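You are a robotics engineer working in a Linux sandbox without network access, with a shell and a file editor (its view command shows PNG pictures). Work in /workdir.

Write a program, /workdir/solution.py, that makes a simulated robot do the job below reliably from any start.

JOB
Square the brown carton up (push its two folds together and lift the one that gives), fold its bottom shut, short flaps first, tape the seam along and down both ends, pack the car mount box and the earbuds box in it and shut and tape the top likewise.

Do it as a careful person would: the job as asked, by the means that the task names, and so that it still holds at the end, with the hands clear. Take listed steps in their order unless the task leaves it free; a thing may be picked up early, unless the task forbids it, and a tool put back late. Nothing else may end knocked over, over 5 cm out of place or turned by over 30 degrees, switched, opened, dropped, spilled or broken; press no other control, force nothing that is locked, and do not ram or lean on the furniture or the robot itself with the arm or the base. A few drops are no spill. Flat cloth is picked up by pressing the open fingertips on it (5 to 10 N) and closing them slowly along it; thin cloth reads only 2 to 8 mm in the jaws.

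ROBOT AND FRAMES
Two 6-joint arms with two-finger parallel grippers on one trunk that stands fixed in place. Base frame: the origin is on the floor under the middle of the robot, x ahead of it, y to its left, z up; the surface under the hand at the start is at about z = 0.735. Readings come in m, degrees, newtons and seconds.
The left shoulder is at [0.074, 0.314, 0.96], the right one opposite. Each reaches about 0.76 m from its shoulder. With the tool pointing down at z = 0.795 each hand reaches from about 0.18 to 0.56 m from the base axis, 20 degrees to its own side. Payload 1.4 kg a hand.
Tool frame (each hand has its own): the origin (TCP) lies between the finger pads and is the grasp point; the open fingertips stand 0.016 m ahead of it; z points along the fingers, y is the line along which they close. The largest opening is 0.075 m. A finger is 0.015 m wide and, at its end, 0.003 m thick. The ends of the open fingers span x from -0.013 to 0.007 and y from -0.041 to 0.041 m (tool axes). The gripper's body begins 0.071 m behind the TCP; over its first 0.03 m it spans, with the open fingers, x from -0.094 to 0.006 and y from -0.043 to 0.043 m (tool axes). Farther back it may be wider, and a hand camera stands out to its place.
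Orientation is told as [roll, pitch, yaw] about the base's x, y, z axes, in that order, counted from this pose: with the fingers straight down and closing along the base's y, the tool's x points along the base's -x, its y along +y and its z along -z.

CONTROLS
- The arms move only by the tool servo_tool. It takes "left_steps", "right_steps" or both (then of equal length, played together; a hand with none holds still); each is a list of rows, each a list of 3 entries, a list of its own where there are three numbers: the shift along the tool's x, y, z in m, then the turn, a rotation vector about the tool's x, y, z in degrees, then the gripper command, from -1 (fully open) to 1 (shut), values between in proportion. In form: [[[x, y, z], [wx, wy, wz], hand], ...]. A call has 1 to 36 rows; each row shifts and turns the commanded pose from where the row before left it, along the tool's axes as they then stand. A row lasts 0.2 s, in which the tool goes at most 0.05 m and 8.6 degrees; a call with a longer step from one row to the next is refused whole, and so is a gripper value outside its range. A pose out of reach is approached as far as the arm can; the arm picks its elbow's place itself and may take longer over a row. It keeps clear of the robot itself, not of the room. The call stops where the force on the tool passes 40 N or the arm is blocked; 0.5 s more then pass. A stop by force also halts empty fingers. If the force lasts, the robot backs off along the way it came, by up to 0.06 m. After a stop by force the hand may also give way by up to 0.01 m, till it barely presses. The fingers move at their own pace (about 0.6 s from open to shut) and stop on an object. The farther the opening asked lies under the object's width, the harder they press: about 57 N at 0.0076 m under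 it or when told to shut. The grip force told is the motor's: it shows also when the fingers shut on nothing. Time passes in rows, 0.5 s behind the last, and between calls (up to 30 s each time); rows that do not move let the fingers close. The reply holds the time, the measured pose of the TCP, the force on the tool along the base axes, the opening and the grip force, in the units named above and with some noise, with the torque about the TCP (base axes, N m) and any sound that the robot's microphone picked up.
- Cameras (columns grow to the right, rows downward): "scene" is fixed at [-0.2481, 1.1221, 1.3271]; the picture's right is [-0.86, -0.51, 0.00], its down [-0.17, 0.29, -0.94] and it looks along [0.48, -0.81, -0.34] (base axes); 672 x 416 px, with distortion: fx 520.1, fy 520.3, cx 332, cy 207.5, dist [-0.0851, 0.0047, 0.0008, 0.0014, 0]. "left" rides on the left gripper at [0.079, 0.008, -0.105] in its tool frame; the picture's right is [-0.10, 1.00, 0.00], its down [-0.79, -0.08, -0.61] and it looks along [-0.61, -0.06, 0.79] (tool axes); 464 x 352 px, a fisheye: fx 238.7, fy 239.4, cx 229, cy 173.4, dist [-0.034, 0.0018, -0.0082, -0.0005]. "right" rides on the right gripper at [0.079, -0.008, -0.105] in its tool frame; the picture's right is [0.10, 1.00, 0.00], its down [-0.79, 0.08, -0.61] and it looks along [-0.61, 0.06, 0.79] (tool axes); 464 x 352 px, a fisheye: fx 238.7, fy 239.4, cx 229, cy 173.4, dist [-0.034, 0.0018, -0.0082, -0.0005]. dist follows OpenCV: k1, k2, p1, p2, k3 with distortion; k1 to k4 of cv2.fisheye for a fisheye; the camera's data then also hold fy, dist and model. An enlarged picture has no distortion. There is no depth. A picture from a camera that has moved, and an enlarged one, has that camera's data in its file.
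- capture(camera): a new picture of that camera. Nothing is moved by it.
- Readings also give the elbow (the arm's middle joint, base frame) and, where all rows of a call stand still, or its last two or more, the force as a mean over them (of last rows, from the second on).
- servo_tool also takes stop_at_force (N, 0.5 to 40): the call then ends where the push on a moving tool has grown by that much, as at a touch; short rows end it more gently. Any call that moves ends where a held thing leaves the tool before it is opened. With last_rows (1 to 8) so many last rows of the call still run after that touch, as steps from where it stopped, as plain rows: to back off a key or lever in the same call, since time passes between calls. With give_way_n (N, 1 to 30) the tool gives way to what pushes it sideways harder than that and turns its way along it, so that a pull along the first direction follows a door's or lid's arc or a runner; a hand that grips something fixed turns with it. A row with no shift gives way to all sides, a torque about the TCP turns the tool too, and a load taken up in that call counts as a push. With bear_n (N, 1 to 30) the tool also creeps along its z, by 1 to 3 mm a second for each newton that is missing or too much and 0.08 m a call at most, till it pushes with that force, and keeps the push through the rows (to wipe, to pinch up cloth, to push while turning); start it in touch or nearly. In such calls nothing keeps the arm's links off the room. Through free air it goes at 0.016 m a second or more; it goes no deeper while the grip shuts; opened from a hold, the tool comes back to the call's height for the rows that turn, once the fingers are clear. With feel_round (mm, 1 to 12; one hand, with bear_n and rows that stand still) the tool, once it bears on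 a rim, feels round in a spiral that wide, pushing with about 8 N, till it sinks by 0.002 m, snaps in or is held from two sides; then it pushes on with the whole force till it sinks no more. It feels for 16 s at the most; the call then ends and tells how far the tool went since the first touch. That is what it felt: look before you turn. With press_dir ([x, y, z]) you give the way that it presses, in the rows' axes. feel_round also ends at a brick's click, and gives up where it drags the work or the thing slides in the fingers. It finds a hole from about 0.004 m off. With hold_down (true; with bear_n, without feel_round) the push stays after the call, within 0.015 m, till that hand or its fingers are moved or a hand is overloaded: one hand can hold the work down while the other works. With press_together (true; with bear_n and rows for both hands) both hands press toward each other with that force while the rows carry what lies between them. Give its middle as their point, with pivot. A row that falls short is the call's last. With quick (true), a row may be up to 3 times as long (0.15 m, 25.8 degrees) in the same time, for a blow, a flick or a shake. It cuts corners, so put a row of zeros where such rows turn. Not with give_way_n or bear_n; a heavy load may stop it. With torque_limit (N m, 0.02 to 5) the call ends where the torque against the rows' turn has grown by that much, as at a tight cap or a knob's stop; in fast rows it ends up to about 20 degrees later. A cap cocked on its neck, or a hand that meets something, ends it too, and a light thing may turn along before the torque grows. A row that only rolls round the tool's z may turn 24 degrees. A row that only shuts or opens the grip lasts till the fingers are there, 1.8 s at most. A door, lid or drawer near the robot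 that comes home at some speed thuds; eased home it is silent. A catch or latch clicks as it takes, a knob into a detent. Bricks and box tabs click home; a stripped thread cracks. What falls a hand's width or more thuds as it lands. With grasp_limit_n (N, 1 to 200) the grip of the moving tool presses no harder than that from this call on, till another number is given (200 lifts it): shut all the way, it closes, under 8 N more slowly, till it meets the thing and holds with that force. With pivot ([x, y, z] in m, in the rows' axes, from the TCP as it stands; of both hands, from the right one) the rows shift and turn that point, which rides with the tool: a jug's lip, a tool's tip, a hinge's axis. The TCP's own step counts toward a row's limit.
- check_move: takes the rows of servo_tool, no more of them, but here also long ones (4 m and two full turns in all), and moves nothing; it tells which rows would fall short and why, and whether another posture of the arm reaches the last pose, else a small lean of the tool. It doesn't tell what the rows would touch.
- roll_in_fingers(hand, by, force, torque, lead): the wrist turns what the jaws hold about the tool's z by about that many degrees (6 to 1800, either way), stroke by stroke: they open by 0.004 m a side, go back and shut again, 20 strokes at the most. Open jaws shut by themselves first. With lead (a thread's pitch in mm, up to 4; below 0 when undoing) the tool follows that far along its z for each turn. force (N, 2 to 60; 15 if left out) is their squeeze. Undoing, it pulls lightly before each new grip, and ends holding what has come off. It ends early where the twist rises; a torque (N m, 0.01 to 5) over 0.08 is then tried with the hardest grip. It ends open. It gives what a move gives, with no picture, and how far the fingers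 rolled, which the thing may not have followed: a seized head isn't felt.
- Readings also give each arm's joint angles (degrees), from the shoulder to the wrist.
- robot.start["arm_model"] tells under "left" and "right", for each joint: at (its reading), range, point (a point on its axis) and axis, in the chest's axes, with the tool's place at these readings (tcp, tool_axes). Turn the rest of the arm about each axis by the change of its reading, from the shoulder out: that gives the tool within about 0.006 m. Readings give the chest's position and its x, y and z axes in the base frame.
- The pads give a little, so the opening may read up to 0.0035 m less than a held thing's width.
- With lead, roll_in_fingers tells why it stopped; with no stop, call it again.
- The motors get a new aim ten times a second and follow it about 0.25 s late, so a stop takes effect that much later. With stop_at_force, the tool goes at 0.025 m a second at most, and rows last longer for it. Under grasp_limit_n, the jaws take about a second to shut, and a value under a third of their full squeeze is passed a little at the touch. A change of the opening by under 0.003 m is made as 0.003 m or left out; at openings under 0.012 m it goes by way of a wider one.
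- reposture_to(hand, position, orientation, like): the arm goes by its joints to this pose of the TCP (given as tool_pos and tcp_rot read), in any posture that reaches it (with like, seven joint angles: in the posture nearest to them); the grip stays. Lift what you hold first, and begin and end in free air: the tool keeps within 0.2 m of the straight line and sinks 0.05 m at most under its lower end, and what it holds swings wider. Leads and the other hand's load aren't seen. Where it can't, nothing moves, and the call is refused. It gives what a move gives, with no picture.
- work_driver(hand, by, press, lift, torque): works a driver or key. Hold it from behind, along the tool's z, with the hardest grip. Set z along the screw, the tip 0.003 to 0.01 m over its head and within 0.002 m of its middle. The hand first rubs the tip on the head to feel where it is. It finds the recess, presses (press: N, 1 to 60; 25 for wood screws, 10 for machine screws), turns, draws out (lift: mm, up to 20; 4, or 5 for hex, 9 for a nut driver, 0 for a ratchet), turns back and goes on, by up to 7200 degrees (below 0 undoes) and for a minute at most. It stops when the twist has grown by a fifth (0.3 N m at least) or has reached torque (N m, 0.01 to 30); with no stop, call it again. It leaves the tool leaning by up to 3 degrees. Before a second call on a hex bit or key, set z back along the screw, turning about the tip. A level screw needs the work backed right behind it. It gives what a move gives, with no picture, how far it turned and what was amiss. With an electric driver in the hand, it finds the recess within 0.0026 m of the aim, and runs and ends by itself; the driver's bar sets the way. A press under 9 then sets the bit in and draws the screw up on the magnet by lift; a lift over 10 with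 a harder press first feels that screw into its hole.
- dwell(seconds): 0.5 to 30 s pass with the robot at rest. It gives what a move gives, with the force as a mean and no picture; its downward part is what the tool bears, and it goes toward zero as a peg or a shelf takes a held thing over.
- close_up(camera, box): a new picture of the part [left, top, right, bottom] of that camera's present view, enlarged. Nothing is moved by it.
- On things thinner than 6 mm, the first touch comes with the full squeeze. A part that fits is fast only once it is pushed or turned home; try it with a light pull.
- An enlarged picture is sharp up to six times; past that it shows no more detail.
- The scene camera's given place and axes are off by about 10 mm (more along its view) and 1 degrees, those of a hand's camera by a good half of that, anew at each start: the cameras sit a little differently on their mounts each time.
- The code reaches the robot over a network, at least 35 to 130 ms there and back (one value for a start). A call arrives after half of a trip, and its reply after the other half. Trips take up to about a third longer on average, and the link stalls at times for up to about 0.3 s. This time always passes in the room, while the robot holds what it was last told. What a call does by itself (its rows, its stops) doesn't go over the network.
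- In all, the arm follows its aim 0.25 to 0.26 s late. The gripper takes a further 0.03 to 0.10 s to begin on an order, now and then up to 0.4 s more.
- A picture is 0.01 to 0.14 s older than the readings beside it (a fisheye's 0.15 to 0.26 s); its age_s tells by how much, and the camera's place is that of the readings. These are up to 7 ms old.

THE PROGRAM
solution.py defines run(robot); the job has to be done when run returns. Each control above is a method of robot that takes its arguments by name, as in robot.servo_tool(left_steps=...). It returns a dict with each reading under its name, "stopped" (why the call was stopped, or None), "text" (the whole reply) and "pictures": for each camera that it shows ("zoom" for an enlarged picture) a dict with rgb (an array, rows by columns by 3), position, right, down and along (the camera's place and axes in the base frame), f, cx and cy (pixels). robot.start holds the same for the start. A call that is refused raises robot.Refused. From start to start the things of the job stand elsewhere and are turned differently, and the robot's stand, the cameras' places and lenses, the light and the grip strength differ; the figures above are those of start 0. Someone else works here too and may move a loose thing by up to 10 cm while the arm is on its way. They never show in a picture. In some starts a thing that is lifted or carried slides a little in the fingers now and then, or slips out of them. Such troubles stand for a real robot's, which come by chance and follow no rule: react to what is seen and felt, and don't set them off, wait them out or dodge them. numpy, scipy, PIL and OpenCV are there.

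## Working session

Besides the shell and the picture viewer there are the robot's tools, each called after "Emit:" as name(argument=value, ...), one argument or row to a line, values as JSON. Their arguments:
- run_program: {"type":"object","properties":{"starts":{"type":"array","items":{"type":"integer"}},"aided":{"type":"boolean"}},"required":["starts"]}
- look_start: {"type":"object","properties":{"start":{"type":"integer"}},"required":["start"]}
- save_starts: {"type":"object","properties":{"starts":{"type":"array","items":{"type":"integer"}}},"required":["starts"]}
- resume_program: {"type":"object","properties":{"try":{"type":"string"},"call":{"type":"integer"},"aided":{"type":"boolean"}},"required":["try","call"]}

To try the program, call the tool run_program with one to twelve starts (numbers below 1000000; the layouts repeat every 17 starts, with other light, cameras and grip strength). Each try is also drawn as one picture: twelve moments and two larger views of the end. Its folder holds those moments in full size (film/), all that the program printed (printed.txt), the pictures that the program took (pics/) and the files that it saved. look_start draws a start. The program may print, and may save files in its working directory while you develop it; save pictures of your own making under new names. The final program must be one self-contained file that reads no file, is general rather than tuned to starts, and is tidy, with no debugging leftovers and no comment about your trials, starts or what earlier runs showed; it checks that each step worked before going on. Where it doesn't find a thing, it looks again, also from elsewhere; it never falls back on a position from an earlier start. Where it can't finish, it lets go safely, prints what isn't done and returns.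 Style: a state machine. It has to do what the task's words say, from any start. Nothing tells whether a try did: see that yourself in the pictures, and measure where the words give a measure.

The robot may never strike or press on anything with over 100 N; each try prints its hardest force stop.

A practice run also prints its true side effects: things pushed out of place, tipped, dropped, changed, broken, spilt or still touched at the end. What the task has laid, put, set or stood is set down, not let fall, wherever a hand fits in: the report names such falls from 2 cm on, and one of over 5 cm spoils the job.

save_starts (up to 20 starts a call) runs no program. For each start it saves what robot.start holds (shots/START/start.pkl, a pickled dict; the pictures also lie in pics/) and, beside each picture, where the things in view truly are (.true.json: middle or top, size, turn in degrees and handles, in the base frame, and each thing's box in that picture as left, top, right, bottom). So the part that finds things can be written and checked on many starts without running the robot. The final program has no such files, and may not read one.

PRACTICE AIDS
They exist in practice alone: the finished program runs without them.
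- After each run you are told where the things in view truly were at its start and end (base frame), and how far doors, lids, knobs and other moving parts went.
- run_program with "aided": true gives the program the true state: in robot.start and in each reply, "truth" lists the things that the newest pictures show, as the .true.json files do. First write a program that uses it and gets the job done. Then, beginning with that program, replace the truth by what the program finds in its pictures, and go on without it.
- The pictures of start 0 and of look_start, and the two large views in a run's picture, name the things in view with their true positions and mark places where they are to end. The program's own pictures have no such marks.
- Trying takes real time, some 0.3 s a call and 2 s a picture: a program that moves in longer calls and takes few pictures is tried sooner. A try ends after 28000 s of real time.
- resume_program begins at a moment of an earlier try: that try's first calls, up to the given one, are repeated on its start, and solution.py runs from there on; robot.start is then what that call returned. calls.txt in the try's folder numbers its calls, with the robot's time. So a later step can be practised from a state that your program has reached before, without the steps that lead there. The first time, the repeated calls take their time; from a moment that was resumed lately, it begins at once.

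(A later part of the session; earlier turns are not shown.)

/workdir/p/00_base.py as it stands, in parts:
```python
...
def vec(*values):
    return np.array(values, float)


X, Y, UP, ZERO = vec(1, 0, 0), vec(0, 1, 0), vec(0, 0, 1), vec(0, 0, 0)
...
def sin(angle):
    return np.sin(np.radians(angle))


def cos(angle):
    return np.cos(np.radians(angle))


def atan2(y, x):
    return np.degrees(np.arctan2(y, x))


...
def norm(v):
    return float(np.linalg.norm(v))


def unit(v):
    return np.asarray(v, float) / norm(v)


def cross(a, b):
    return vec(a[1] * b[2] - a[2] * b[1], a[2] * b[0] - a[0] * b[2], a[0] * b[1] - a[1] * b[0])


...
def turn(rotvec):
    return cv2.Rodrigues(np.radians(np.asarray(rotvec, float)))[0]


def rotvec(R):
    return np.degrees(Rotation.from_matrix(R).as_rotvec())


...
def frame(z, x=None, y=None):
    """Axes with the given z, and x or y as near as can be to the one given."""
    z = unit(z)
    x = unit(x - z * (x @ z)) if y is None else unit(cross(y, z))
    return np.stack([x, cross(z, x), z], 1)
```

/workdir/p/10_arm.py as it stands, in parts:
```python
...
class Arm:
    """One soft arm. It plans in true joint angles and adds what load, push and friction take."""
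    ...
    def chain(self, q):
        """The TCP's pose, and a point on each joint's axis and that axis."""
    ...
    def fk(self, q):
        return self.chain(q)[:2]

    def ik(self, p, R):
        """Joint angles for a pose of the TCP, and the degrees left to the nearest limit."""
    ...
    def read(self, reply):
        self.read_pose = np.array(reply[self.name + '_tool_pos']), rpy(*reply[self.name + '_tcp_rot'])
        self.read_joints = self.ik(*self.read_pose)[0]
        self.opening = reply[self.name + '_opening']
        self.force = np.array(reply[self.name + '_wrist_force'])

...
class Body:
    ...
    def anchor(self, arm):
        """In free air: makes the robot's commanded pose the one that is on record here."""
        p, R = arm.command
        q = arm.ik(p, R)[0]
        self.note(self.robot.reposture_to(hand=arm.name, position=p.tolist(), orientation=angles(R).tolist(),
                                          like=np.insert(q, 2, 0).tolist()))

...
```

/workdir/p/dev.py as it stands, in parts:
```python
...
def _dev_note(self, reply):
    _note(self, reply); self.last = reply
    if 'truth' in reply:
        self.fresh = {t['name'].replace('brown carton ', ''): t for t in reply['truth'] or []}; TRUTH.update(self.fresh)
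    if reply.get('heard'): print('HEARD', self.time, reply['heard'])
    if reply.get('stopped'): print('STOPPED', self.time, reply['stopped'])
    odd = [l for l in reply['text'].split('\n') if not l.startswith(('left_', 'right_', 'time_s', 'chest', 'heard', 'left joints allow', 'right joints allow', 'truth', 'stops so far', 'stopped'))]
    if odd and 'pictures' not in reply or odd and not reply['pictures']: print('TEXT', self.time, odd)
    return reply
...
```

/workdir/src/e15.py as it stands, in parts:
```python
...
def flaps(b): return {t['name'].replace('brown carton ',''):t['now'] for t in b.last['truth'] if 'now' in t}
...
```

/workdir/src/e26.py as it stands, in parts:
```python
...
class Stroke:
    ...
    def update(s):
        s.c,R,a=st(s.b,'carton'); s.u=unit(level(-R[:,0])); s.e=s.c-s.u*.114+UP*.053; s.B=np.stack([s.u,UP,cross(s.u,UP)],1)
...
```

View /workdir/v/a.png

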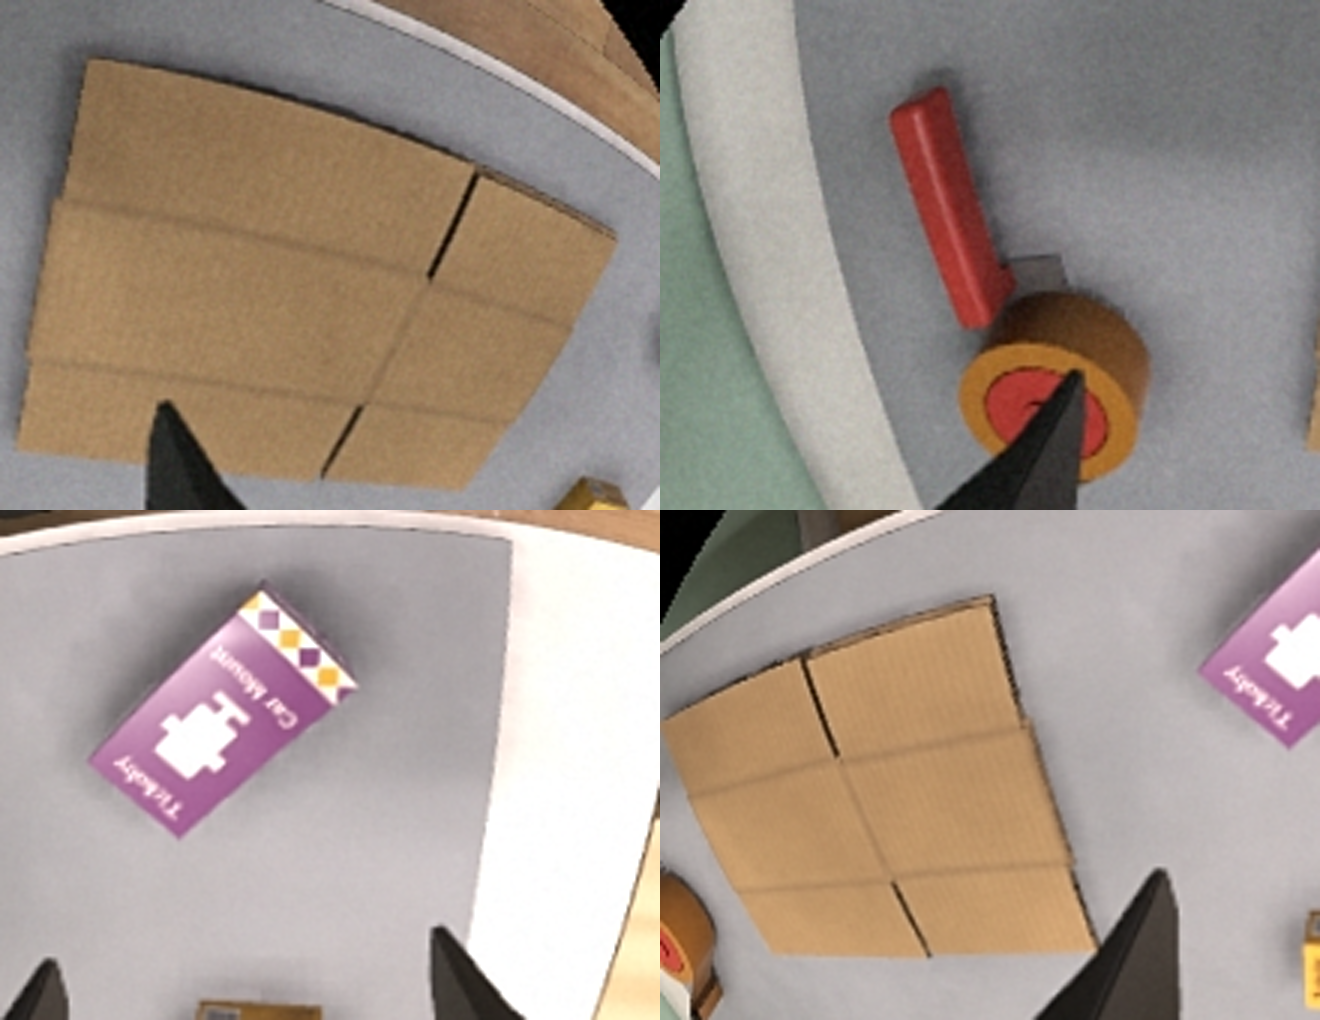

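```bash
cd /workdir; cat > p/20_see.py <<'E'
# ---------------------------------------------------------------- models of things

BOARD_TOP = .741
LENGTH, WIDTH, HEIGHT, FLAP, CARD = .22, .15, .101, .076, .0036
WALLS = 'front', 'right', 'back', 'left'

# A thing is a list of blocks; `axes` holds a block's axes as columns, `half` its half sizes.
Block = namedtuple('Block', 'centre axes half colour')

# Shares of red and of blue in each colour, in light in which the board is grey.
COLOURS = {'card': (.45, .21), 'purple': (.39, .39), 'yellow': (.51, .12), 'red': (.62, .19),
           'tape': (.55, .12), 'board': (1 / 3, 1 / 3), 'table': (1 / 3, 1 / 3)}


def board_blocks(x, y, yaw):
    return [Block(vec(x, y, BOARD_TOP - .003), turn(UP * yaw), vec(.23, .49, .003), 'board')]


def carton_blocks(centre, axes, shear=90.0, near=(0, 0, 0, 0), far=(0, 0, 0, 0)):
    """Walls and flaps. The axes run along the long walls, from the far opening to the near one,
    and across; near and far are the flaps' folds at the two openings, a long flap first."""
    along, mouth, across = axes.T
    side = WIDTH * (along * cos(shear) + across * sin(shear))
    corners = [centre + along * LENGTH * a + side * b for a, b in ((-.5, -.5), (.5, -.5), (.5, .5), (-.5, .5))]
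    blocks = []
    for k in range(4):
        a, b = corners[k], corners[(k + 1) % 4]
        run, half = unit(b - a), norm(b - a) / 2
        out = cross(mouth, run)
        middle, hinge = (a + b + out * CARD) / 2, HEIGHT / 2 - .004 * (k % 2)
        blocks.append(Block(middle, np.stack([run, mouth, out], 1), vec(half, hinge, CARD / 2), 'card'))
        for end, fold in ((mouth, near[k]), (-mouth, far[k])):
            way = end * cos(fold) - out * sin(fold)
            blocks.append(Block(middle + end * hinge + way * FLAP / 2, np.stack([run, way, cross(run, way)], 1),
                                vec(half - .003, FLAP / 2, CARD / 2), 'card'))
    return blocks


def flat_blocks(x, y, yaw):
    return carton_blocks(vec(x, y, BOARD_TOP + .0062), turn(UP * yaw), 2.0)


def stacked(blocks):
    return [np.array(part) for part in list(zip(*blocks))[:3]]


def first_hit(blocks, eye, rays):
    """For each ray the block that it meets first (-1: none), that block's face and the distance."""
    centres, axes, halves = stacked(blocks)
    start = np.einsum('bi,bij->bj', eye - centres, axes)
    ways = np.einsum('ni,bij->nbj', rays, axes) + 1e-12
    one, two = (-halves - start) / ways, (halves - start) / ways
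    entries = np.minimum(one, two)
    entry = entries.max(2)
    entry[(entry > np.maximum(one, two).min(2)) | (entry < 0)] = np.inf
    rows, block = np.arange(len(rays)), entry.argmin(1)
    face, depth = entries[rows, block].argmax(1), entry[rows, block]
    return np.where(np.isfinite(depth), block, -1), axes[block, :, face], depth


def edge_points(blocks, spacing):
    """Points on the blocks' edges: the block, the place in its half sizes and the edge's axis."""
    owners, places, runs = [], [], []
    for index, block in enumerate(blocks):
        for axis in range(3):
            count = int(2 * block.half[axis] / (spacing * (2 if block.colour == 'board' else 1)))
            for signs in itertools.product((-1, 1), repeat=2) if count > 1 else ():
                place = np.tile(np.insert(vec(*signs), axis, 0), (count, 1))
                place[:, axis] = (np.arange(count) + .5) / count * 2 - 1
                places.append(place)
                owners += [index] * count
                runs += [axis] * count
    return np.array(owners), np.concatenate(places), np.array(runs)


def placed(blocks, owners, places):
    centres, axes, halves = stacked(blocks)
    return centres[owners] + np.einsum('nij,nj->ni', axes[owners], places * halves[owners])


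# ---------------------------------------------------------------- pictures

class View:
    """A picture, its lens and the camera's pose: `eye`, and `axes` (right, down, along)."""

    def __init__(self, picture):
        self.lens = picture
        self.eye = np.array(picture['position'])
        self.axes = frame(picture['along'], x=np.array(picture['right']))
        self.rgb = cv2.GaussianBlur(picture['rgb'].astype(np.float32), (0, 0), .7) + 4
        self.hidden = np.zeros(self.rgb.shape[:2], np.uint8)
        self.balance(np.ones(3))

    def balance(self, grey):
        rgb = self.rgb / (grey / grey.mean()).astype(np.float32)
        total = rgb.sum(2)
        self.features = np.dstack([rgb[..., 0] / total, rgb[..., 2] / total, np.log(total)])

    def project(self, points, pose=None):
        eye, axes = pose or (self.eye, self.axes)
        x, y, z = ((np.atleast_2d(points) - eye) @ axes).T
        lens, k = self.lens, self.lens.get('dist')
        if lens.get('model') == 'fisheye':
            radius = np.hypot(x, y) + 1e-12
            angle = np.minimum(np.arctan2(radius, z), 1.3)
            scale = angle * np.polyval([*k[::-1], 1], angle ** 2) / radius
            x, y = x * scale, y * scale
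        else:
            x, y = np.clip(x / np.maximum(z, 1e-3), -1.2, 1.2), np.clip(y / np.maximum(z, 1e-3), -1.2, 1.2)
            if k is not None:
                r2 = x * x + y * y
                scale = 1 + r2 * (k[0] + r2 * (k[1] + r2 * k[4]))
                x, y = (x * scale + 2 * k[2] * x * y + k[3] * (r2 + 2 * x * x),
                        y * scale + k[2] * (r2 + 2 * y * y) + 2 * k[3] * x * y)
        return np.stack([lens['cx'] + lens['f'] * x, lens['cy'] + lens.get('fy', lens['f']) * y], 1)

    def hide(self, points, margin=4):
        """Marks the outline of a part of the robot as not to be trusted."""
        points = points[(points - self.eye) @ self.axes[:, 2] > .01]
        if len(points) > 2:
            hull = cv2.convexHull(self.project(points).round().astype(np.int32))
            cv2.fillConvexPoly(self.hidden, hull, 1)
            cv2.polylines(self.hidden, [hull], True, 1, 2 * margin)

    def sample(self, pixels):
        """The features at these pixels, and whether they can be trusted."""
        x, y = np.float32(pixels[..., 0]), np.float32(pixels[..., 1])
        hidden = cv2.remap(self.hidden, x, y, cv2.INTER_NEAREST, borderValue=1)
        return cv2.remap(self.features, x, y, cv2.INTER_LINEAR, borderMode=cv2.BORDER_REPLICATE), hidden == 0

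    def edges(self, blocks, reach, spacing=.008, inner=True):
        """Looks up to `reach` pixels across each visible edge of the blocks for it in the picture."""
        owners, places, runs = edge_points(blocks, spacing)
        points = placed(blocks, owners, places)
        rays = points - self.eye
        depth = np.linalg.norm(rays, axis=1)
        aside = np.cross(rays, stacked(blocks)[1][owners, :, runs])
        aside *= (.8 * depth / self.lens['f'] / (np.linalg.norm(aside, axis=1) + 1e-9))[:, None]
        a, face_a, depth_a = first_hit(blocks, self.eye, rays - aside)
        b, face_b, depth_b = first_hit(blocks, self.eye, rays + aside)
        names = np.array([block.colour for block in blocks] + ['table'])
        tints = np.array([COLOURS[name] for name in names])
        change = tints[b] - tints[a]
        contrast = np.linalg.norm(change, axis=1)
        rim = (names[a] == 'board') * 1.0 * (b < 0) - (names[b] == 'board') * 1.0 * (a < 0)
        crease = inner & (names[a] == 'card') & (names[b] == 'card') & (abs((face_a * face_b).sum(1)) < .8)
        own = ((a == owners) & (abs(depth_a - 1) < .03)) | ((b == owners) & (abs(depth_b - 1) < .03))
        front = np.minimum(depth_a, depth_b) > .97
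        keep = own & front & ((contrast > .03) | (rim != 0) | crease) & (rays @ self.axes[:, 2] > .25 * depth)
        if not keep.any():
            return None
        weights = np.c_[change / (contrast[:, None] ** 2 + 1e-9), rim / .4 + crease / .5][keep]
        points, runs = points[keep], stacked(blocks)[1][owners, :, runs][keep]
        pixels = self.project(points)
        normals = (self.project(points + runs * 1e-3) - pixels) @ [[0, 1], [-1, 0]]
        normals *= np.sign(((self.project(points + aside[keep]) - pixels) * normals).sum(1))[:, None]
        normals /= np.linalg.norm(normals, axis=1)[:, None] + 1e-12
        steps = np.arange(-reach - 2, reach + 3)
        features, trusted = self.sample(pixels[:, None] + normals[:, None] * steps[:, None])
        profile = np.einsum('nsk,nk->ns', features, weights)
        rise = profile[:, 3:] + profile[:, 2:-1] - profile[:, 1:-2] - profile[:, :-3]
        rise = np.where(crease[keep, None], abs(rise), rise) / 1.4
        rise *= trusted[:, 3:] & trusted[:, :-3]
        middle = steps[1:-2] + .5
        best = (np.minimum(rise, 1 + rise / 20) * (1 - .4 * (middle / (reach + 1)) ** 2))[:, 1:-1].argmax(1) + 1
        rows = np.arange(len(best))
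        low, top, high = rise[rows, best - 1], rise[rows, best], rise[rows, best + 1]
        shift = middle[best] + np.clip((high - low) / (2 * np.maximum(2 * top - low - high, 1e-6)), -1, 1)
        seen = trusted[:, reach + 2]
        return Edges(owners[keep][seen], places[keep][seen], normals[seen],
                     (pixels + normals * shift[:, None])[seen], np.clip(top * 2.5 - .4, 0, 1)[seen], shift[seen])


Edges = namedtuple('Edges', 'owners places normals found strength shift')


def fit(views, build, poses, guess, spread, reaches, **options):
    """The numbers x for which the blocks build(x), seen from poses(x), lie best on the views' edges.
    `spread` tells how far off each number of the guess may be. Also gives the last edges found."""
    guess, spread = np.array(guess, float), np.array(spread, float)
    x = guess.copy()
    for reach in reaches:
        blocks, found = build(x), []
        for view, pose in zip(views, poses(x)):
            view.eye, view.axes = pose
            found.append(view.edges(blocks, reach, **options))

        def misses(x):
            blocks = build(x)
            return np.concatenate([[]] + [
                ((view.project(placed(blocks, e.owners, e.places), pose) - e.found) * e.normals).sum(1)
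                for view, pose, e in zip(views, poses(x), found) if e])

        strength = np.concatenate([[]] + [e.strength for e in found if e])
        miss = misses(x)
        slopes = np.array([misses(x + step) - miss for step in np.diag(spread / 100)]).T * 100
        step = np.zeros(len(x))
        for scale in np.geomspace(max(reach / 1.5, .8), max(reach / 8, .6), 6):
            weight = strength / (1 + ((miss + slopes @ step) / scale) ** 2) ** 2 / (3 * max(reach / 3, 1)) ** 2
            step = -np.linalg.solve(slopes.T * weight @ slopes + np.eye(len(x)),
                                    slopes.T * weight @ miss + (x - guess) / spread)
        x += step * spread
    return x, found


def nudged(pose, change):
    """A camera's pose, shifted and turned about its own axes."""
    return pose[0] + pose[1] @ change[:3], pose[1] @ turn(change[3:])


E
cat > src/vt.py <<'E'
import glob,json,pickle,base64,sys,time
for f in sorted(glob.glob('/workdir/p/[0-9]*.py')): exec(open(f).read())
np.set_printoptions(precision=3,suppress=True,linewidth=220)
def draw(v,blocks,sc=2,reach=3,rows=None):
    im=cv2.resize(np.ascontiguousarray(v.lens['rgb'][...,::-1]),None,fx=sc,fy=sc,interpolation=cv2.INTER_CUBIC)
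    h=cv2.resize(v.hidden,None,fx=sc,fy=sc,interpolation=0)>0; im[h]=im[h]//2+np.uint8([60,0,0])
    e=v.edges(blocks,reach)
    if e:
        P=v.project(placed(blocks,e.owners,e.places))
        for p,s,d in zip(P,e.strength,e.shift): cv2.circle(im,tuple(np.int32(((p+.5)*sc-.5)*4)),3 if sc<2 else 5,(0,255,0) if s>.3 and abs(d)<1 else (0,255,255) if s>.3 else (0,0,255),-1,shift=2)
    return im[:int(rows*sc)] if rows else im
def mont(ims,cols,fn='/workdir/v/a.png'):
    H,W=max(i.shape[0] for i in ims),max(i.shape[1] for i in ims)
    ims=[cv2.copyMakeBorder(i,0,H-i.shape[0],0,W-i.shape[1],0) for i in ims]; ims+=[ims[0]*0]*(-len(ims)%cols)
    cv2.imwrite(fn,np.vstack([np.hstack(ims[i:i+cols]) for i in range(0,len(ims),cols)]))
def things(L): return {t['name'].replace('brown carton ',''):t for t in L}
E
cat > src/c1.py <<'E'
exec(open('/workdir/src/vt.py').read())
out={}
for s in map(int,sys.argv[1:]):
    D=pickle.load(open(f'runs/045_start{s}/calib.pkl','rb')); T={}
    for r in D: T.update(things(r['truth']))
    S=[eval(l) for l in open(f'runs/045_start{s}/state.txt')]
    f,k=vec(*T['brown carton']['centre']),vec(*T['back wall']['centre']); c=(f+k)/2; yaw=atan2(*(k-f)[1::-1])
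    B=T['packing board']; blocks=board_blocks(*B['centre'][:2],B['yaw']+90)+flat_blocks(*c[:2],yaw)
    for n,col in (('car mount box','purple'),('earbuds box','yellow')): blocks.append(Block(vec(*T[n]['centre']),turn(UP*T[n]['yaw']),vec(*T[n]['size'])/2,col))
    print(s,T['brown carton']['size'],T['car mount box']['size'],T['earbuds box']['size'],B['size'])
    arms={n:Arm(n,D[0]) for n in ('left','right')}; ims=[]; out[s]=[]
    states=[{n:pickle.loads(base64.b64decode(x)) for n,x in d.items()} for t,d in S]
    for r in D[1:]:
        (n,p),=r['pictures'].items()
        if n=='scene': continue
        v=View(p); a=arms[n]
        sd=min((x[n] for x in states),key=lambda x:norm(x['read_pose'][0]+x['read_pose'][1]@vec(.079,.008*a.side,-.105)-v.eye))
        v.hidden[:]=cv2.dilate(np.uint8((v.rgb.max(2)<75)&(np.ptp(v.rgb,axis=2)<14)),np.ones((7,7)))*(np.arange(352)>125)[:,None]; v.hidden[265:]=1
        v.hidden|=cv2.dilate(np.uint8(v.rgb.max(2)<9),np.ones((7,7)))
        p0=v.eye,v.axes; t=time.time()
        x,(e,)=fit([v],lambda x:blocks,lambda x:[nudged(p0,x)],np.zeros(6),[.015]*3+[4]*3,(26,20,14,10,6,4,3,2),inner=False)
        v.eye,v.axes=nudged(p0,x); good=((e.strength>.3)&(abs(e.shift)<1)).mean()
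        print(n,sd['read_joints'].round(),(x[:3]*1000).round(1),x[3:].round(2),'good %.2f n %d'%(good,len(e.shift)),'%.2fs'%(time.time()-t),round(norm(sd['read_pose'][0]+sd['read_pose'][1]@vec(.079,.008*a.side,-.105)-p0[0])*1000,1))
        out[s].append((n,sd,p0,x,good,p,v.hidden)); ims.append(draw(v,blocks,1,rows=265))
    mont(ims[:12],3); pickle.dump((out[s],[tuple(b) for b in blocks]),open(f'/tmp/c1_{s}.pkl','wb'))
E
python3 src/c1.py 0
```

```text
0 [0.22, 0.101, 0.004] [0.055, 0.105, 0.048] [0.054, 0.075, 0.032] [0.98, 0.46, 0.006]
left [  1.   5. 101.  70.  90.   0.] [0.3 0.8 1.5] [-1.07 -0.5  -4.58] good 0.89 n 421 0.08s 1.4
right [ -0.   4. 100.  70.  90.  -0.] [ 7.3 -6.7 -3.4] [-4.13 -0.59 -1.82] good 0.93 n 414 0.07s 0.5
left [ 33. -20. 141.  24.  56. -33.] [-5.6 -0.6 -2.3] [-1.03  0.83 -3.19] good 0.90 n 289 0.07s 1.5
right [-10.  35.  88.  70.  49.  17.] [ -8.  -13.3  -0.4] [-3.33  2.61 -3.84] good 0.91 n 300 0.07s 1.0
left [  2.  18.  93.  53.  44. -29.] [-1.7  1.5 -3.1] [-2.33 -0.15 -3.  ] good 0.92 n 283 0.07s 1.3
right [  7. -12. 138.  16.  63.  12.] [ 6.4 -3.9 -5.7] [-4.04  1.5  -2.86] good 0.83 n 317 0.07s 0.7
left [14. 39. 51. 71. 45. 58.] [-0.   8.6 -6.4] [ 0.89 -0.26 -3.28] good 0.95 n 309 0.07s 1.2
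right [ 14.  13. 104.  52.  49.  -9.] [ 5.9 -8.7 -2.2] [-2.93  0.82 -4.59] good 0.84 n 304 0.07s 0.3
left [  1. -13. 133.  45.  65.  12.] [-0.5  4.6 -0.4] [-0.73 -0.78 -4.07] good 0.82 n 396 0.07s 1.2
right [ 50. -25. 121.  55. 126. -16.] [15.7  8.7 -5.6] [-2.95 -2.7  -0.28] good 0.86 n 312 0.08s 0.4
left [  6.  15.  73.  82.  38. -14.] [-1.5  0.9 -2.5] [-2.06 -0.53 -3.03] good 0.94 n 261 0.07s 1.3
right [ 37.  -1. 106.  53. 109.  30.] [14.1 -3.9 -9.9] [-4.42  0.65  0.47] good 0.87 n 291 0.07s 0.6
left [ 35. -12. 123.  43.  61. -47.] [-7.8 -2.1 -1.3] [-1.6   0.97 -2.85] good 0.94 n 283 0.08s 1.1
right [ -1.   6. 120.  43.  52.  76.] [-12.   -5.8  -5.9] [-1.64  5.12 -1.46] good 0.96 n 276 0.07s 1.0
left [ 24.  -2. 122.  23.  82.  -8.] [-3.2 -1.  -2.9] [-0.81 -0.35 -3.27] good 0.87 n 364 0.07s 0.9
right [-13.  18.  80.  75.  70. -24.] [ 2.8 -5.9 -5.3] [-2.88 -0.23 -3.87] good 0.88 n 418 0.07s 1.0
left [ 18.   3. 119.  30.  52.  33.] [-1.1  5.3 -2.1] [ 0.3  -0.41 -3.39] good 0.89 n 291 0.07s 1.3
right [ -3.  -7. 127.  62.  55. -91.] [ 5.6  3.7 -6. ] [ 1.74 -0.4  -5.4 ] good 0.94 n 332 0.07s 0.7
left [-15.  -5. 142.  23.  53. -22.] [-0.2  1.4  1.4] [-2.49 -0.25 -3.8 ] good 0.83 n 351 0.08s 1.4
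right [  7.   4. 127.   9.  51.  56.] [ -1.1  -7.4 -10.6] [-2.93  4.25 -1.87] good 0.86 n 166 0.07s 0.8
left [ 16. -12. 128.  16.  68. -64.] [-6.8 -1.3 -3.8] [-2.03  1.14 -2.72] good 0.95 n 300 0.07s 1.0
right [  1.   3. 126.  48.  62.  54.] [ -7.4 -10.   -3. ] [-3.13  4.21 -1.39] good 0.94 n 313 0.07s 0.9
left [ 17.  -2. 118.  35.  53.  79.] [ 0.3 11.2 -2.9] [ 1.55  0.   -2.59] good 0.97 n 335 0.07s 0.7
right [  7.  -8. 141.  15.  52. -26.] [11.4 -0.  -3. ] [-2.36 -0.22 -5.09] good 0.82 n 327 0.07s 0.5
left [ -2.  -6. 130.  35.  42.  68.] [-2.2 10.2 -3.7] [ 1.82 -0.59 -3.28] good 0.94 n 304 0.07s 1.0
right [ 6. 15. 86. 73. 70. 63.] [ -6.4 -10.8  -6. ] [-3.06  4.4  -0.4 ] good 0.97 n 314 0.08s 1.2
left [-11.  12. 109.  69.  54.  40.] [-0.3 10.1 -0.9] [ 0.63 -1.86 -4.19] good 0.91 n 295 0.08s 1.0
right [  4.  -0. 128.  39.  52. -61.] [ 5.6  3.6 -3.4] [-0.19 -0.1  -5.46] good 0.85 n 303 0.07s 0.4
left [ 8. -1. 98. 63. 59. 29.] [-0.3  4.8 -3.5] [ 0.02 -0.6  -3.89] good 0.83 n 336 0.07s 1.0
right [ 12.  15.  95.  38.  66. -70.] [ 5.1  9.  -7. ] [ 0.05 -1.46 -4.37] good 0.90 n 218 0.07s 1.4
left [ 26.  -5. 131.  22.  74.  22.] [-2.9  3.4 -0.8] [-0.01  0.19 -3.48] good 0.84 n 354 0.07s 1.3
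right [ 17. -10. 114.  63.  82.  83.] [-5.2 -5.  -8.9] [-1.79  4.77  1.34] good 0.98 n 253 0.08s 0.8
```

View /workdir/v/a.png

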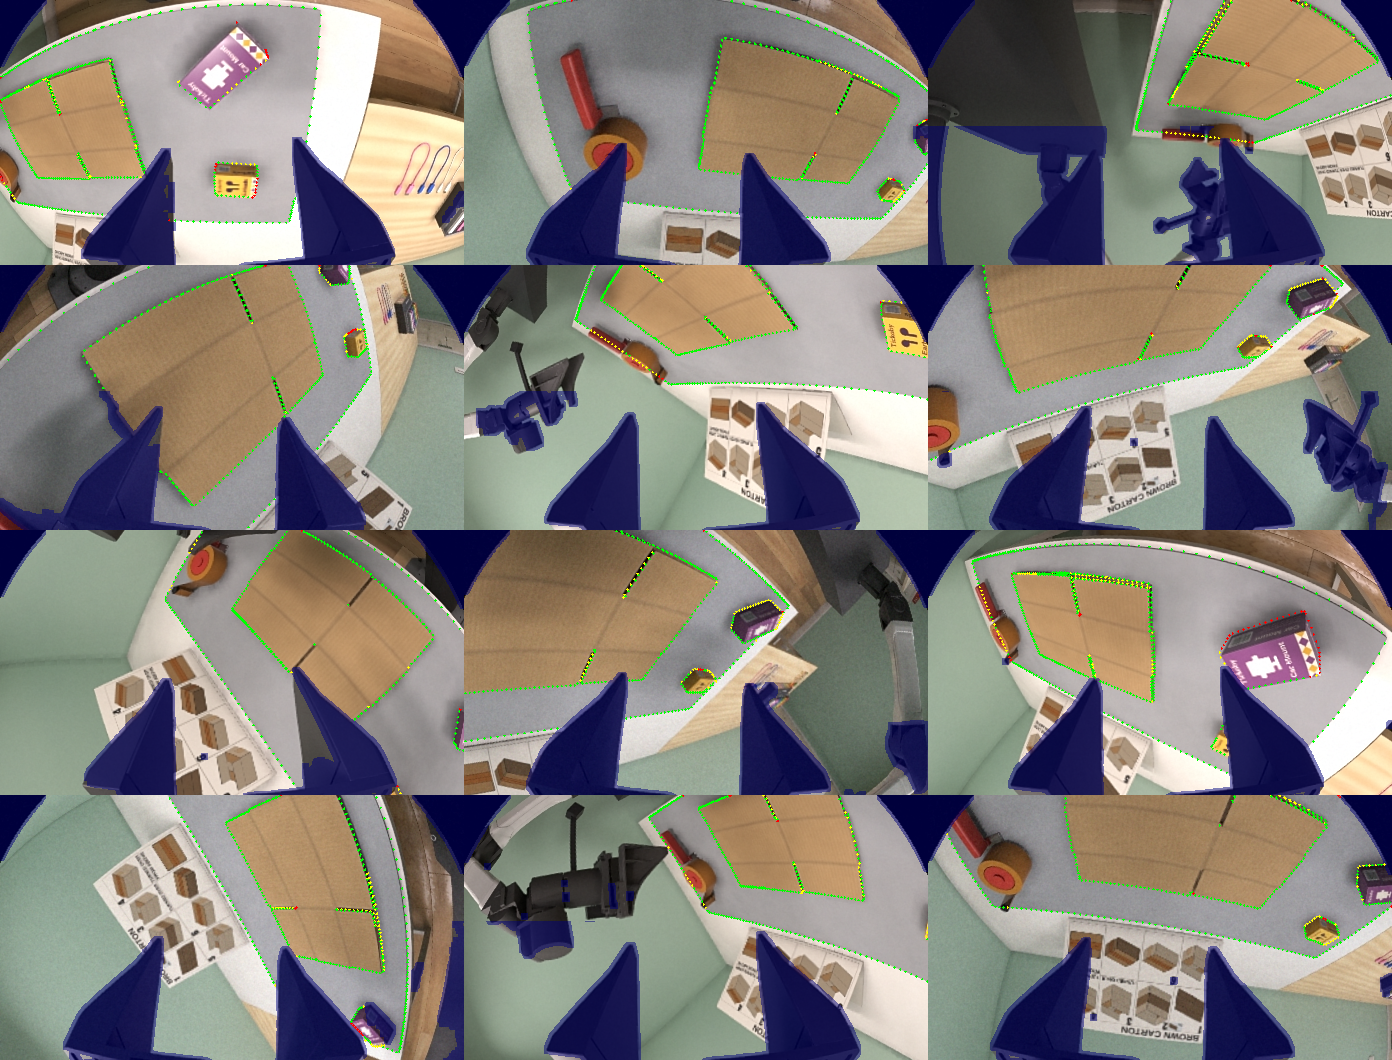

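```bash
cd /workdir; python3 src/c1.py 1 3 5 7 10 | awk 'NF<22 && !/^left|^right/ {print} /good/ {match($0,/good [0-9.]+/); g=substr($0,RSTART+5,4); if (g<0.7) print}'; cat > src/c2.py <<'E'
exec(open('/workdir/src/vt.py').read())
st0={f'{n}_{k}':v for n in('left','right') for k,v in dict(tool_pos=[.3,.3*(1 if n=='left' else -1),.95],tcp_rot=[0,0,0],opening=.075,wrist_force=[0,0,0]).items()}
def grav(a,q):
    p,R,pts,ax=a.chain(q); ms=[(1.4,(pts[1]+pts[2])/2),(1.0,(pts[2]+pts[3])/2),(.4,pts[4]),(.4,pts[4]+R[:,2]*.03),(.7,p+R@vec(-.03,0,-.085))]
    return np.array([sum(np.cross(ax[j],c-pts[j])@vec(0,0,-9.8*m) for i,(m,c) in enumerate(ms) if i+1>=j) for j in range(6)])
for s in (0,1,3,5,7,10):
    D,_=pickle.load(open(f'/tmp/c1_{s}.pkl','rb'))
    for n in ('left','right'):
        a=Arm(n,st0); V=[d for d in D if d[0]==n and d[4]>.7]
        M=[(sd['read_pose'][1].T@(p0[0]-sd['read_pose'][0]),sd['read_pose'][1].T@p0[1]) for _,sd,p0,*_ in V]
        m=np.median([x[0] for x in M],0),M[0][1]
        Q=[a.ik(p0[0]-p0[1]@m[1].T@m[0],p0[1]@m[1].T)[0] for _,sd,p0,*_ in V]
        G=[grav(a,q) for q in Q]
        def res(z,mode):
            r=[]
            for (_,sd,p0,x,*_),q,g in zip(V,Q,G):
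                e=z[:6]+(z[12:18]*g if mode==1 else z[12:18]*np.tanh(g/.1) if mode==2 else z[12:18]*np.radians(q-vec(0,0,110,45,60,0)) if mode==3 else 0)
                p,R=a.fk(q+e); c=nudged((p+R@m[0],R@m[1]),z[6:12]); t=nudged(p0,x)
                r+=[*(R.T@(c[0]-t[0])*1000),*(rotvec(c[1].T@t[1])*5)]
            return np.r_[r,z[:6]/3,z[6:9]/.005,z[9:12]/.6,z[12:]/2]
        for mode in range(4):
            o=optimize.least_squares(res,np.zeros(18),args=(mode,),x_scale=np.r_[np.ones(6),[.001]*3,np.ones(9)]); r=o.fun[:-18].reshape(-1,6)
            print(s,n[0],len(V),mode,'off',o.x[:6].round(1),'mount',(o.x[6:9]*1000).round(),o.x[9:12].round(1),'k',o.x[12:].round(2),'rms mm',r[:,:3].std(0).round(1),'deg',(r[:,3:].std(0)/5).round(2))
        print('   told mount',m[0],np.std([x[0] for x in M],0),m[1].T.ravel())
E
python3 src/c2.py
```

```text
1 [0.22, 0.101, 0.004] [0.055, 0.105, 0.048] [0.054, 0.075, 0.032] [0.98, 0.46, 0.006]
left [ 33. -20. 141.  24.  56. -33.] [-5.6 -3.9  0.8] [ 0.73  0.33 -2.37] good 0.19 n 302 0.08s 1.7
left [ 35. -12. 123.  43.  61. -47.] [-9.5 -0.1  1.2] [-1.1   1.13 -3.28] good 0.22 n 338 0.07s 1.8
right [  4.  -0. 128.  39.  52. -61.] [ -2.7  -1.8 -12. ] [ 3.18  0.65 -0.99] good 0.61 n 265 0.08s 0.7
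3 [0.22, 0.101, 0.004] [0.055, 0.105, 0.048] [0.054, 0.075, 0.032] [0.98, 0.46, 0.006]
right [ -3.  -7. 127.  62.  55. -91.] [  0.8  -2.8 -10.9] [ 0.48  1.15 -0.92] good 0.68 n 236 0.07s 0.9
right [ 12.  15.  96.  38.  66. -70.] [  1.9  -1.4 -11.5] [ 0.45  1.   -0.55] good 0.67 n 230 0.07s 0.6
5 [0.22, 0.101, 0.004] [0.055, 0.105, 0.048] [0.054, 0.075, 0.032] [0.98, 0.46, 0.006]
right [ -1.   6. 120.  44.  52.  76.] [-0.2  3.2  8.3] [ 1.31 -0.78 -2.06] good 0.69 n 259 0.07s 0.5
7 [0.22, 0.101, 0.004] [0.055, 0.105, 0.048] [0.054, 0.075, 0.032] [0.98, 0.46, 0.006]
right [-10.  35.  89.  69.  49.  17.] [ 4.7  2.1 -4.6] [ 1.26  1.06 -0.6 ] good 0.63 n 409 0.08s 1.2
10 [0.22, 0.101, 0.004] [0.055, 0.105, 0.048] [0.054, 0.075, 0.032] [0.98, 0.46, 0.006]
left [ 26.  -6. 131.  22.  74.  22.] [  1.    0.7 -11.4] [0.89 1.08 1.29] good 0.67 n 372 0.07s 1.2
0 l 16 0 off [-1.4 -0.5  1.  -0.7 -2.6  1.6] mount [0. 3. 0.] [-0.1 -0.4 -0.4] k [0. 0. 0. 0. 0. 0.] rms mm [2.  1.6 1. ] deg [0.35 0.32 0.29]
0 l 16 1 off [-1.4 -0.4 -0.8 -0.8 -2.7  1.7] mount [1. 3. 0.] [-0.  -0.3 -0.3] k [-0.   -0.01  0.3   0.47 -0.07  1.72] rms mm [1.7 1.5 1.1] deg [0.3  0.26 0.28]
0 l 16 2 off [-1.5 -0.3  0.5 -0.8 -2.9  1.7] mount [0. 2. 1.] [-0.1 -0.3 -0.3] k [ 0.   -0.13  0.23  0.5   0.21  0.7 ] rms mm [1.8 1.6 1.1] deg [0.36 0.23 0.23]
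0 l 16 3 off [-1.4 -0.4  1.  -0.8 -2.7  1.6] mount [ 0.  3. -0.] [-0.1 -0.3 -0.3] k [ 0.18 -1.   -0.9  -0.79  0.03 -0.24] rms mm [1.6 1.5 1.3] deg [0.31 0.29 0.21]
   told mount [ 0.08   0.008 -0.105] [0.    0.001 0.   ] [-0.098  0.995  0.002 -0.787 -0.076 -0.612 -0.609 -0.061  0.791]
0 r 16 0 off [ 1.2 -3.4  4.3 -5.8  1.4 -0.1] mount [ 5.  4. -8.] [ 0.2  0.2 -0.1] k [0. 0. 0. 0. 0. 0.] rms mm [3.6 3.6 3.4] deg [0.33 0.38 0.33]
0 r 16 1 off [ 1.  -4.2  6.6 -5.7  1.4 -0.2] mount [ 6.  3. -7.] [ 0.2  0.2 -0.1] k [ 0.    0.13 -0.48  0.77 -0.14  1.81] rms mm [3.7 3.4 2.7] deg [0.4  0.41 0.28]
0 r 16 2 off [ 1.2 -2.4  2.9 -5.9  1.5 -0.1] mount [ 5.  4. -8.] [ 0.2  0.2 -0.1] k [-0.   -1.05  1.3   0.27 -0.08  0.24] rms mm [3.6 3.6 3.3] deg [0.32 0.36 0.32]
0 r 16 3 off [ 1.1 -3.5  4.5 -5.9  1.4 -0. ] mount [ 5.  4. -8.] [ 0.3  0.2 -0.1] k [ 1.02 -0.36 -1.31 -0.49  0.3  -0.15] rms mm [2.6 3.2 3.3] deg [0.44 0.43 0.21]
   told mount [ 0.079 -0.008 -0.105] [0.    0.001 0.   ] [ 0.097  0.995  0.001 -0.786  0.077 -0.613 -0.61   0.058  0.79 ]
1 l 14 0 off [-1.4  3.2 -2.6  5.3 -0.9  2.4] mount [ 6. -3. -2.] [0.6 0.6 0.1] k [0. 0. 0. 0. 0. 0.] rms mm [4.2 3.9 4.8] deg [0.54 0.28 0.47]
1 l 14 1 off [-1.2  4.6 -4.6  4.7 -1.2  2.6] mount [ 7. -2. -4.] [0.8 0.7 0.1] k [ 0.   -0.21  0.39  0.06  1.13 -3.26] rms mm [3.  3.7 4.7] deg [0.48 0.43 0.47]
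1 l 14 2 off [-1.4  2.2 -1.9  4.9 -1.2  2.4] mount [ 6. -3. -2.] [0.7 0.6 0.1] k [-0.    0.99 -0.85  0.67  0.3   0.08] rms mm [4.3 3.9 4.6] deg [0.47 0.34 0.43]
1 l 14 3 off [-0.6  3.8 -2.3  4.3 -0.9  2.8] mount [ 6. -1. -6.] [0.6 0.6 0.1] k [-2.42 -2.38 -0.36  0.48 -0.83  0.06] rms mm [2.6 3.5 4.2] deg [0.51 0.41 0.45]
   told mount [ 0.08   0.007 -0.105] [0.001 0.001 0.   ] [-0.096  0.995  0.001 -0.788 -0.076 -0.612 -0.609 -0.06   0.791]
1 r 14 0 off [ 0.7  0.2 -0.2  1.1  2.6 -1.3] mount [  1.  -3. -10.] [ 0.3 -0.3 -0.3] k [0. 0. 0. 0. 0. 0.] rms mm [1.7 2.1 1.6] deg [0.13 0.24 0.19]
1 r 14 1 off [ 0.7  0.3 -1.4  1.1  2.7 -1.2] mount [  1.  -3. -10.] [ 0.3 -0.3 -0.3] k [-0.   -0.02  0.23  0.04 -0.01  0.27] rms mm [1.7 2.  1.6] deg [0.14 0.23 0.17]
1 r 14 2 off [ 0.7  0.2 -0.2  1.   2.7 -1.2] mount [  1.  -3. -10.] [ 0.2 -0.3 -0.3] k [ 0.    0.07 -0.08  0.2  -0.03  0.09] rms mm [1.7 2.1 1.6] deg [0.14 0.24 0.16]
1 r 14 3 off [ 0.8  0.4 -0.3  1.1  2.6 -1.2] mount [  1.  -3. -10.] [ 0.2 -0.3 -0.3] k [-0.6  -0.16  0.11 -0.05 -0.11 -0.15] rms mm [1.5 1.9 1.5] deg [0.14 0.22 0.22]
   told mount [ 0.079 -0.007 -0.105] [0.    0.001 0.   ] [ 0.099  0.995  0.    -0.788  0.078 -0.611 -0.608  0.06   0.792]
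3 l 16 0 off [-0.  -0.2  0.3  0.4  0.5  2.1] mount [-3. -2. -2.] [ 0.3 -0.  -0. ] k [0. 0. 0. 0. 0. 0.] rms mm [1.1 1.3 0.9] deg [0.24 0.3  0.28]
3 l 16 1 off [-0.2 -0.2  0.9  0.3  0.2  2.1] mount [-3. -3. -2.] [0.3 0.  0. ] k [ 0.    0.01 -0.16  0.79  0.55  3.37] rms mm [1.1 1.2 0.9] deg [0.18 0.24 0.19]
3 l 16 2 off [-0.1 -0.1  0.   0.3  0.1  2.2] mount [-3. -3. -2.] [0.2 0.  0. ] k [-0.   -0.03  0.01  0.41  0.33  0.78] rms mm [1.  1.3 0.9] deg [0.2  0.22 0.2 ]
3 l 16 3 off [-0.  -0.2  0.1  0.6  0.4  2. ] mount [-3. -3. -2.] [0.3 0.  0. ] k [-0.61 -0.24 -0.32 -0.77 -0.45 -0.19] rms mm [1.  1.2 0.9] deg [0.19 0.23 0.18]
   told mount [ 0.08   0.008 -0.106] [0.001 0.    0.   ] [-0.098  0.995  0.001 -0.785 -0.077 -0.614 -0.611 -0.061  0.789]
3 r 13 0 off [ 0.2 -0.6  0.8 -0.5  0.4 -1.1] mount [  2.  -2. -10.] [-0.2  0.6  0.3] k [0. 0. 0. 0. 0. 0.] rms mm [1.1 1.5 1.4] deg [0.14 0.22 0.17]
3 r 13 1 off [ 0.2 -0.8  1.1 -0.6  0.5 -1.2] mount [  2.  -3. -10.] [-0.2  0.6  0.3] k [-0.    0.03 -0.06  0.34 -0.15 -0.23] rms mm [1.2 1.6 1.3] deg [0.15 0.19 0.15]
3 r 13 2 off [ 0.2 -0.4  0.6 -0.8  0.5 -1.1] mount [  2.  -2. -10.] [-0.1  0.6  0.3] k [ 0.   -0.19  0.26  0.23 -0.08 -0.17] rms mm [1.2 1.6 1.3] deg [0.12 0.2  0.14]
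3 r 13 3 off [ 0.2 -0.6  0.8 -0.5  0.4 -1.2] mount [  2.  -3. -10.] [-0.2  0.6  0.3] k [ 0.09 -0.   -0.22 -0.24  0.05 -0.01] rms mm [1.1 1.5 1.4] deg [0.16 0.21 0.15]
   told mount [ 0.079 -0.008 -0.105] [0. 0. 0.] [ 0.098  0.995  0.001 -0.786  0.078 -0.613 -0.611  0.06   0.79 ]
5 l 16 0 off [-0.6  0.2  0.2  1.  -0.2  0.7] mount [ 5.  1. -3.] [-0.6 -0.1 -0.3] k [0. 0. 0. 0. 0. 0.] rms mm [1.8 1.2 1. ] deg [0.25 0.34 0.3 ]
5 l 16 1 off [-0.6  0.4 -1.2  0.8 -0.5  0.8] mount [ 5.  1. -3.] [-0.5 -0.  -0.3] k [-0.   -0.04  0.25  0.32  0.79  1.42] rms mm [1.4 1.1 1.1] deg [0.21 0.33 0.23]
5 l 16 2 off [-0.7  0.1  0.   0.9 -0.7  0.8] mount [ 5.  0. -3.] [-0.6 -0.1 -0.3] k [0.   0.06 0.   0.37 0.44 0.61] rms mm [1.7 1.2 1. ] deg [0.24 0.29 0.23]
5 l 16 3 off [-0.5  0.3  0.3  0.8 -0.3  0.8] mount [ 5.  1. -4.] [-0.6 -0.1 -0.3] k [-0.54 -1.06 -0.65 -0.49 -0.56 -0.14] rms mm [1.4 1.1 1.1] deg [0.22 0.3  0.22]
   told mount [ 0.078  0.008 -0.105] [0.001 0.001 0.   ] [-0.099  0.995  0.    -0.787 -0.078 -0.612 -0.609 -0.061  0.791]
5 r 15 0 off [-0.5  1.6 -1.5  2.6 -0.5 -2.8] mount [1. 1. 8.] [ 0.1 -0.2 -0.4] k [0. 0. 0. 0. 0. 0.] rms mm [2.4 2.5 2.2] deg [0.22 0.35 0.28]
5 r 15 1 off [-0.4  2.3 -3.6  2.5 -0.5 -2.7] mount [1. 1. 7.] [ 0.1 -0.3 -0.4] k [ 0.   -0.11  0.42  0.03 -0.12  0.88] rms mm [2.4 2.1 2. ] deg [0.26 0.36 0.2 ]
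5 r 15 2 off [-0.5  1.1 -1.1  2.6 -0.5 -2.8] mount [1. 1. 8.] [ 0.1 -0.2 -0.4] k [-0.    0.48 -0.48  0.26 -0.04  0.19] rms mm [2.4 2.5 2.2] deg [0.22 0.33 0.24]
5 r 15 3 off [-0.4  1.8 -1.6  2.6 -0.5 -2.8] mount [1. 1. 7.] [ 0.  -0.3 -0.4] k [-0.82 -0.77  0.13 -0.22 -0.13 -0.18] rms mm [2.1 2.1 1.9] deg [0.27 0.3  0.3 ]
   told mount [ 0.079 -0.008 -0.105] [0. 0. 0.] [ 0.096  0.995  0.001 -0.787  0.077 -0.612 -0.609  0.058  0.791]
7 l 16 0 off [-0.3  1.4 -1.2  1.9  1.1 -3.3] mount [-2. -5. -4.] [-0.7 -0.   0.2] k [0. 0. 0. 0. 0. 0.] rms mm [1.9 1.7 1.3] deg [0.27 0.3  0.2 ]
7 l 16 1 off [-0.2  1.7 -3.5  1.8  1.  -3.2] mount [-2. -5. -4.] [-0.7  0.   0.2] k [-0.   -0.06  0.43  0.03  0.34 -0.45] rms mm [1.6 1.5 1.4] deg [0.22 0.31 0.19]
7 l 16 2 off [-0.4  1.  -1.   1.8  0.8 -3.3] mount [-2. -5. -4.] [-0.7  0.   0.2] k [ 0.    0.43 -0.42  0.34  0.3   0.32] rms mm [2.  1.7 1.3] deg [0.26 0.25 0.15]
7 l 16 3 off [-0.1  1.5 -1.2  1.7  1.1 -3.2] mount [-2. -4. -4.] [-0.8 -0.   0.2] k [-0.77 -0.51  0.17  0.16 -0.31  0.01] rms mm [1.5 1.5 1.3] deg [0.27 0.3  0.21]
   told mount [ 0.079  0.007 -0.104] [0.001 0.    0.   ] [-0.097  0.995  0.002 -0.786 -0.076 -0.613 -0.61  -0.061  0.79 ]
7 r 15 0 off [-0.5  1.  -0.7  1.7 -0.2 -2. ] mount [ 4.  0. -3.] [0.4 0.5 0.1] k [0. 0. 0. 0. 0. 0.] rms mm [2.2 2.  1.9] deg [0.13 0.21 0.24]
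7 r 15 1 off [-0.5  1.4 -1.9  1.7 -0.1 -1.9] mount [ 4.  0. -3.] [0.4 0.5 0.1] k [ 0.   -0.07  0.21 -0.01 -0.12  2.37] rms mm [2.3 1.9 1.7] deg [0.13 0.24 0.23]
7 r 15 2 off [-0.5  0.7 -0.6  1.7 -0.1 -2. ] mount [ 4.  0. -3.] [0.4 0.6 0.2] k [ 0.    0.31 -0.25  0.18 -0.07  0.42] rms mm [2.2 2.  1.9] deg [0.13 0.21 0.22]
7 r 15 3 off [-0.4  1.2 -0.8  1.6 -0.2 -2. ] mount [ 4.  0. -3.] [0.4 0.5 0.1] k [-0.55 -0.38  0.19  0.12 -0.03 -0.15] rms mm [2.1 1.8 1.7] deg [0.16 0.22 0.28]
   told mount [ 0.079 -0.007 -0.105] [0.001 0.    0.   ] [ 0.099  0.995  0.001 -0.786  0.079 -0.613 -0.61   0.06   0.79 ]
10 l 15 0 off [-0.1 -0.   0.4  0.2  0.8 -0.6] mount [ -2.   1. -10.] [0.5 0.1 0.2] k [0. 0. 0. 0. 0. 0.] rms mm [0.9 1.  1.1] deg [0.25 0.36 0.29]
10 l 15 1 off [-0.2 -0.1  0.9 -0.   0.5 -0.6] mount [ -2.   1. -10.] [0.6 0.2 0.3] k [-0.   -0.   -0.13  0.79  0.65  1.38] rms mm [0.8 1.1 0.8] deg [0.21 0.31 0.25]
10 l 15 2 off [-0.2 -0.   0.2  0.1  0.4 -0.6] mount [ -2.   1. -10.] [0.5 0.2 0.3] k [-0.   -0.    0.08  0.39  0.41  0.46] rms mm [0.9 1.1 1. ] deg [0.24 0.29 0.25]
10 l 15 3 off [-0.1 -0.   0.4  0.3  0.7 -0.6] mount [ -2.   1. -10.] [0.6 0.2 0.3] k [-0.53 -0.48 -0.52 -0.78 -0.53 -0.13] rms mm [0.7 1.  0.9] deg [0.21 0.28 0.26]
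   told mount [ 0.078  0.008 -0.105] [0.    0.001 0.   ] [-0.097  0.995 -0.001 -0.787 -0.078 -0.612 -0.609 -0.058  0.791]
10 r 16 0 off [ 0.1  1.  -1.1  1.1  0.7 -2.4] mount [-1. -3. -3.] [0.5 0.2 0.1] k [0. 0. 0. 0. 0. 0.] rms mm [1.3 1.7 1.4] deg [0.15 0.23 0.17]
10 r 16 1 off [ 0.1  1.2 -3.4  1.1  0.7 -2.3] mount [-1. -3. -3.] [0.6 0.2 0.1] k [-0.   -0.05  0.47 -0.13  0.21  0.38] rms mm [1.2 1.4 1.2] deg [0.16 0.22 0.15]
10 r 16 2 off [ 0.1  0.7 -0.8  1.1  0.7 -2.4] mount [-1. -3. -3.] [0.5 0.2 0.1] k [-0.    0.29 -0.34  0.17  0.09  0.14] rms mm [1.3 1.7 1.5] deg [0.14 0.21 0.16]
10 r 16 3 off [ 0.2  1.1 -1.1  1.1  0.7 -2.3] mount [-1. -3. -3.] [0.5 0.2 0. ] k [-0.46 -0.49 -0.05 -0.16 -0.26 -0.09] rms mm [1.2 1.4 1.3] deg [0.14 0.2  0.22]
   told mount [ 0.08  -0.008 -0.105] [0. 0. 0.] [ 0.098  0.995 -0.    -0.786  0.077 -0.613 -0.61   0.06   0.79 ]
```

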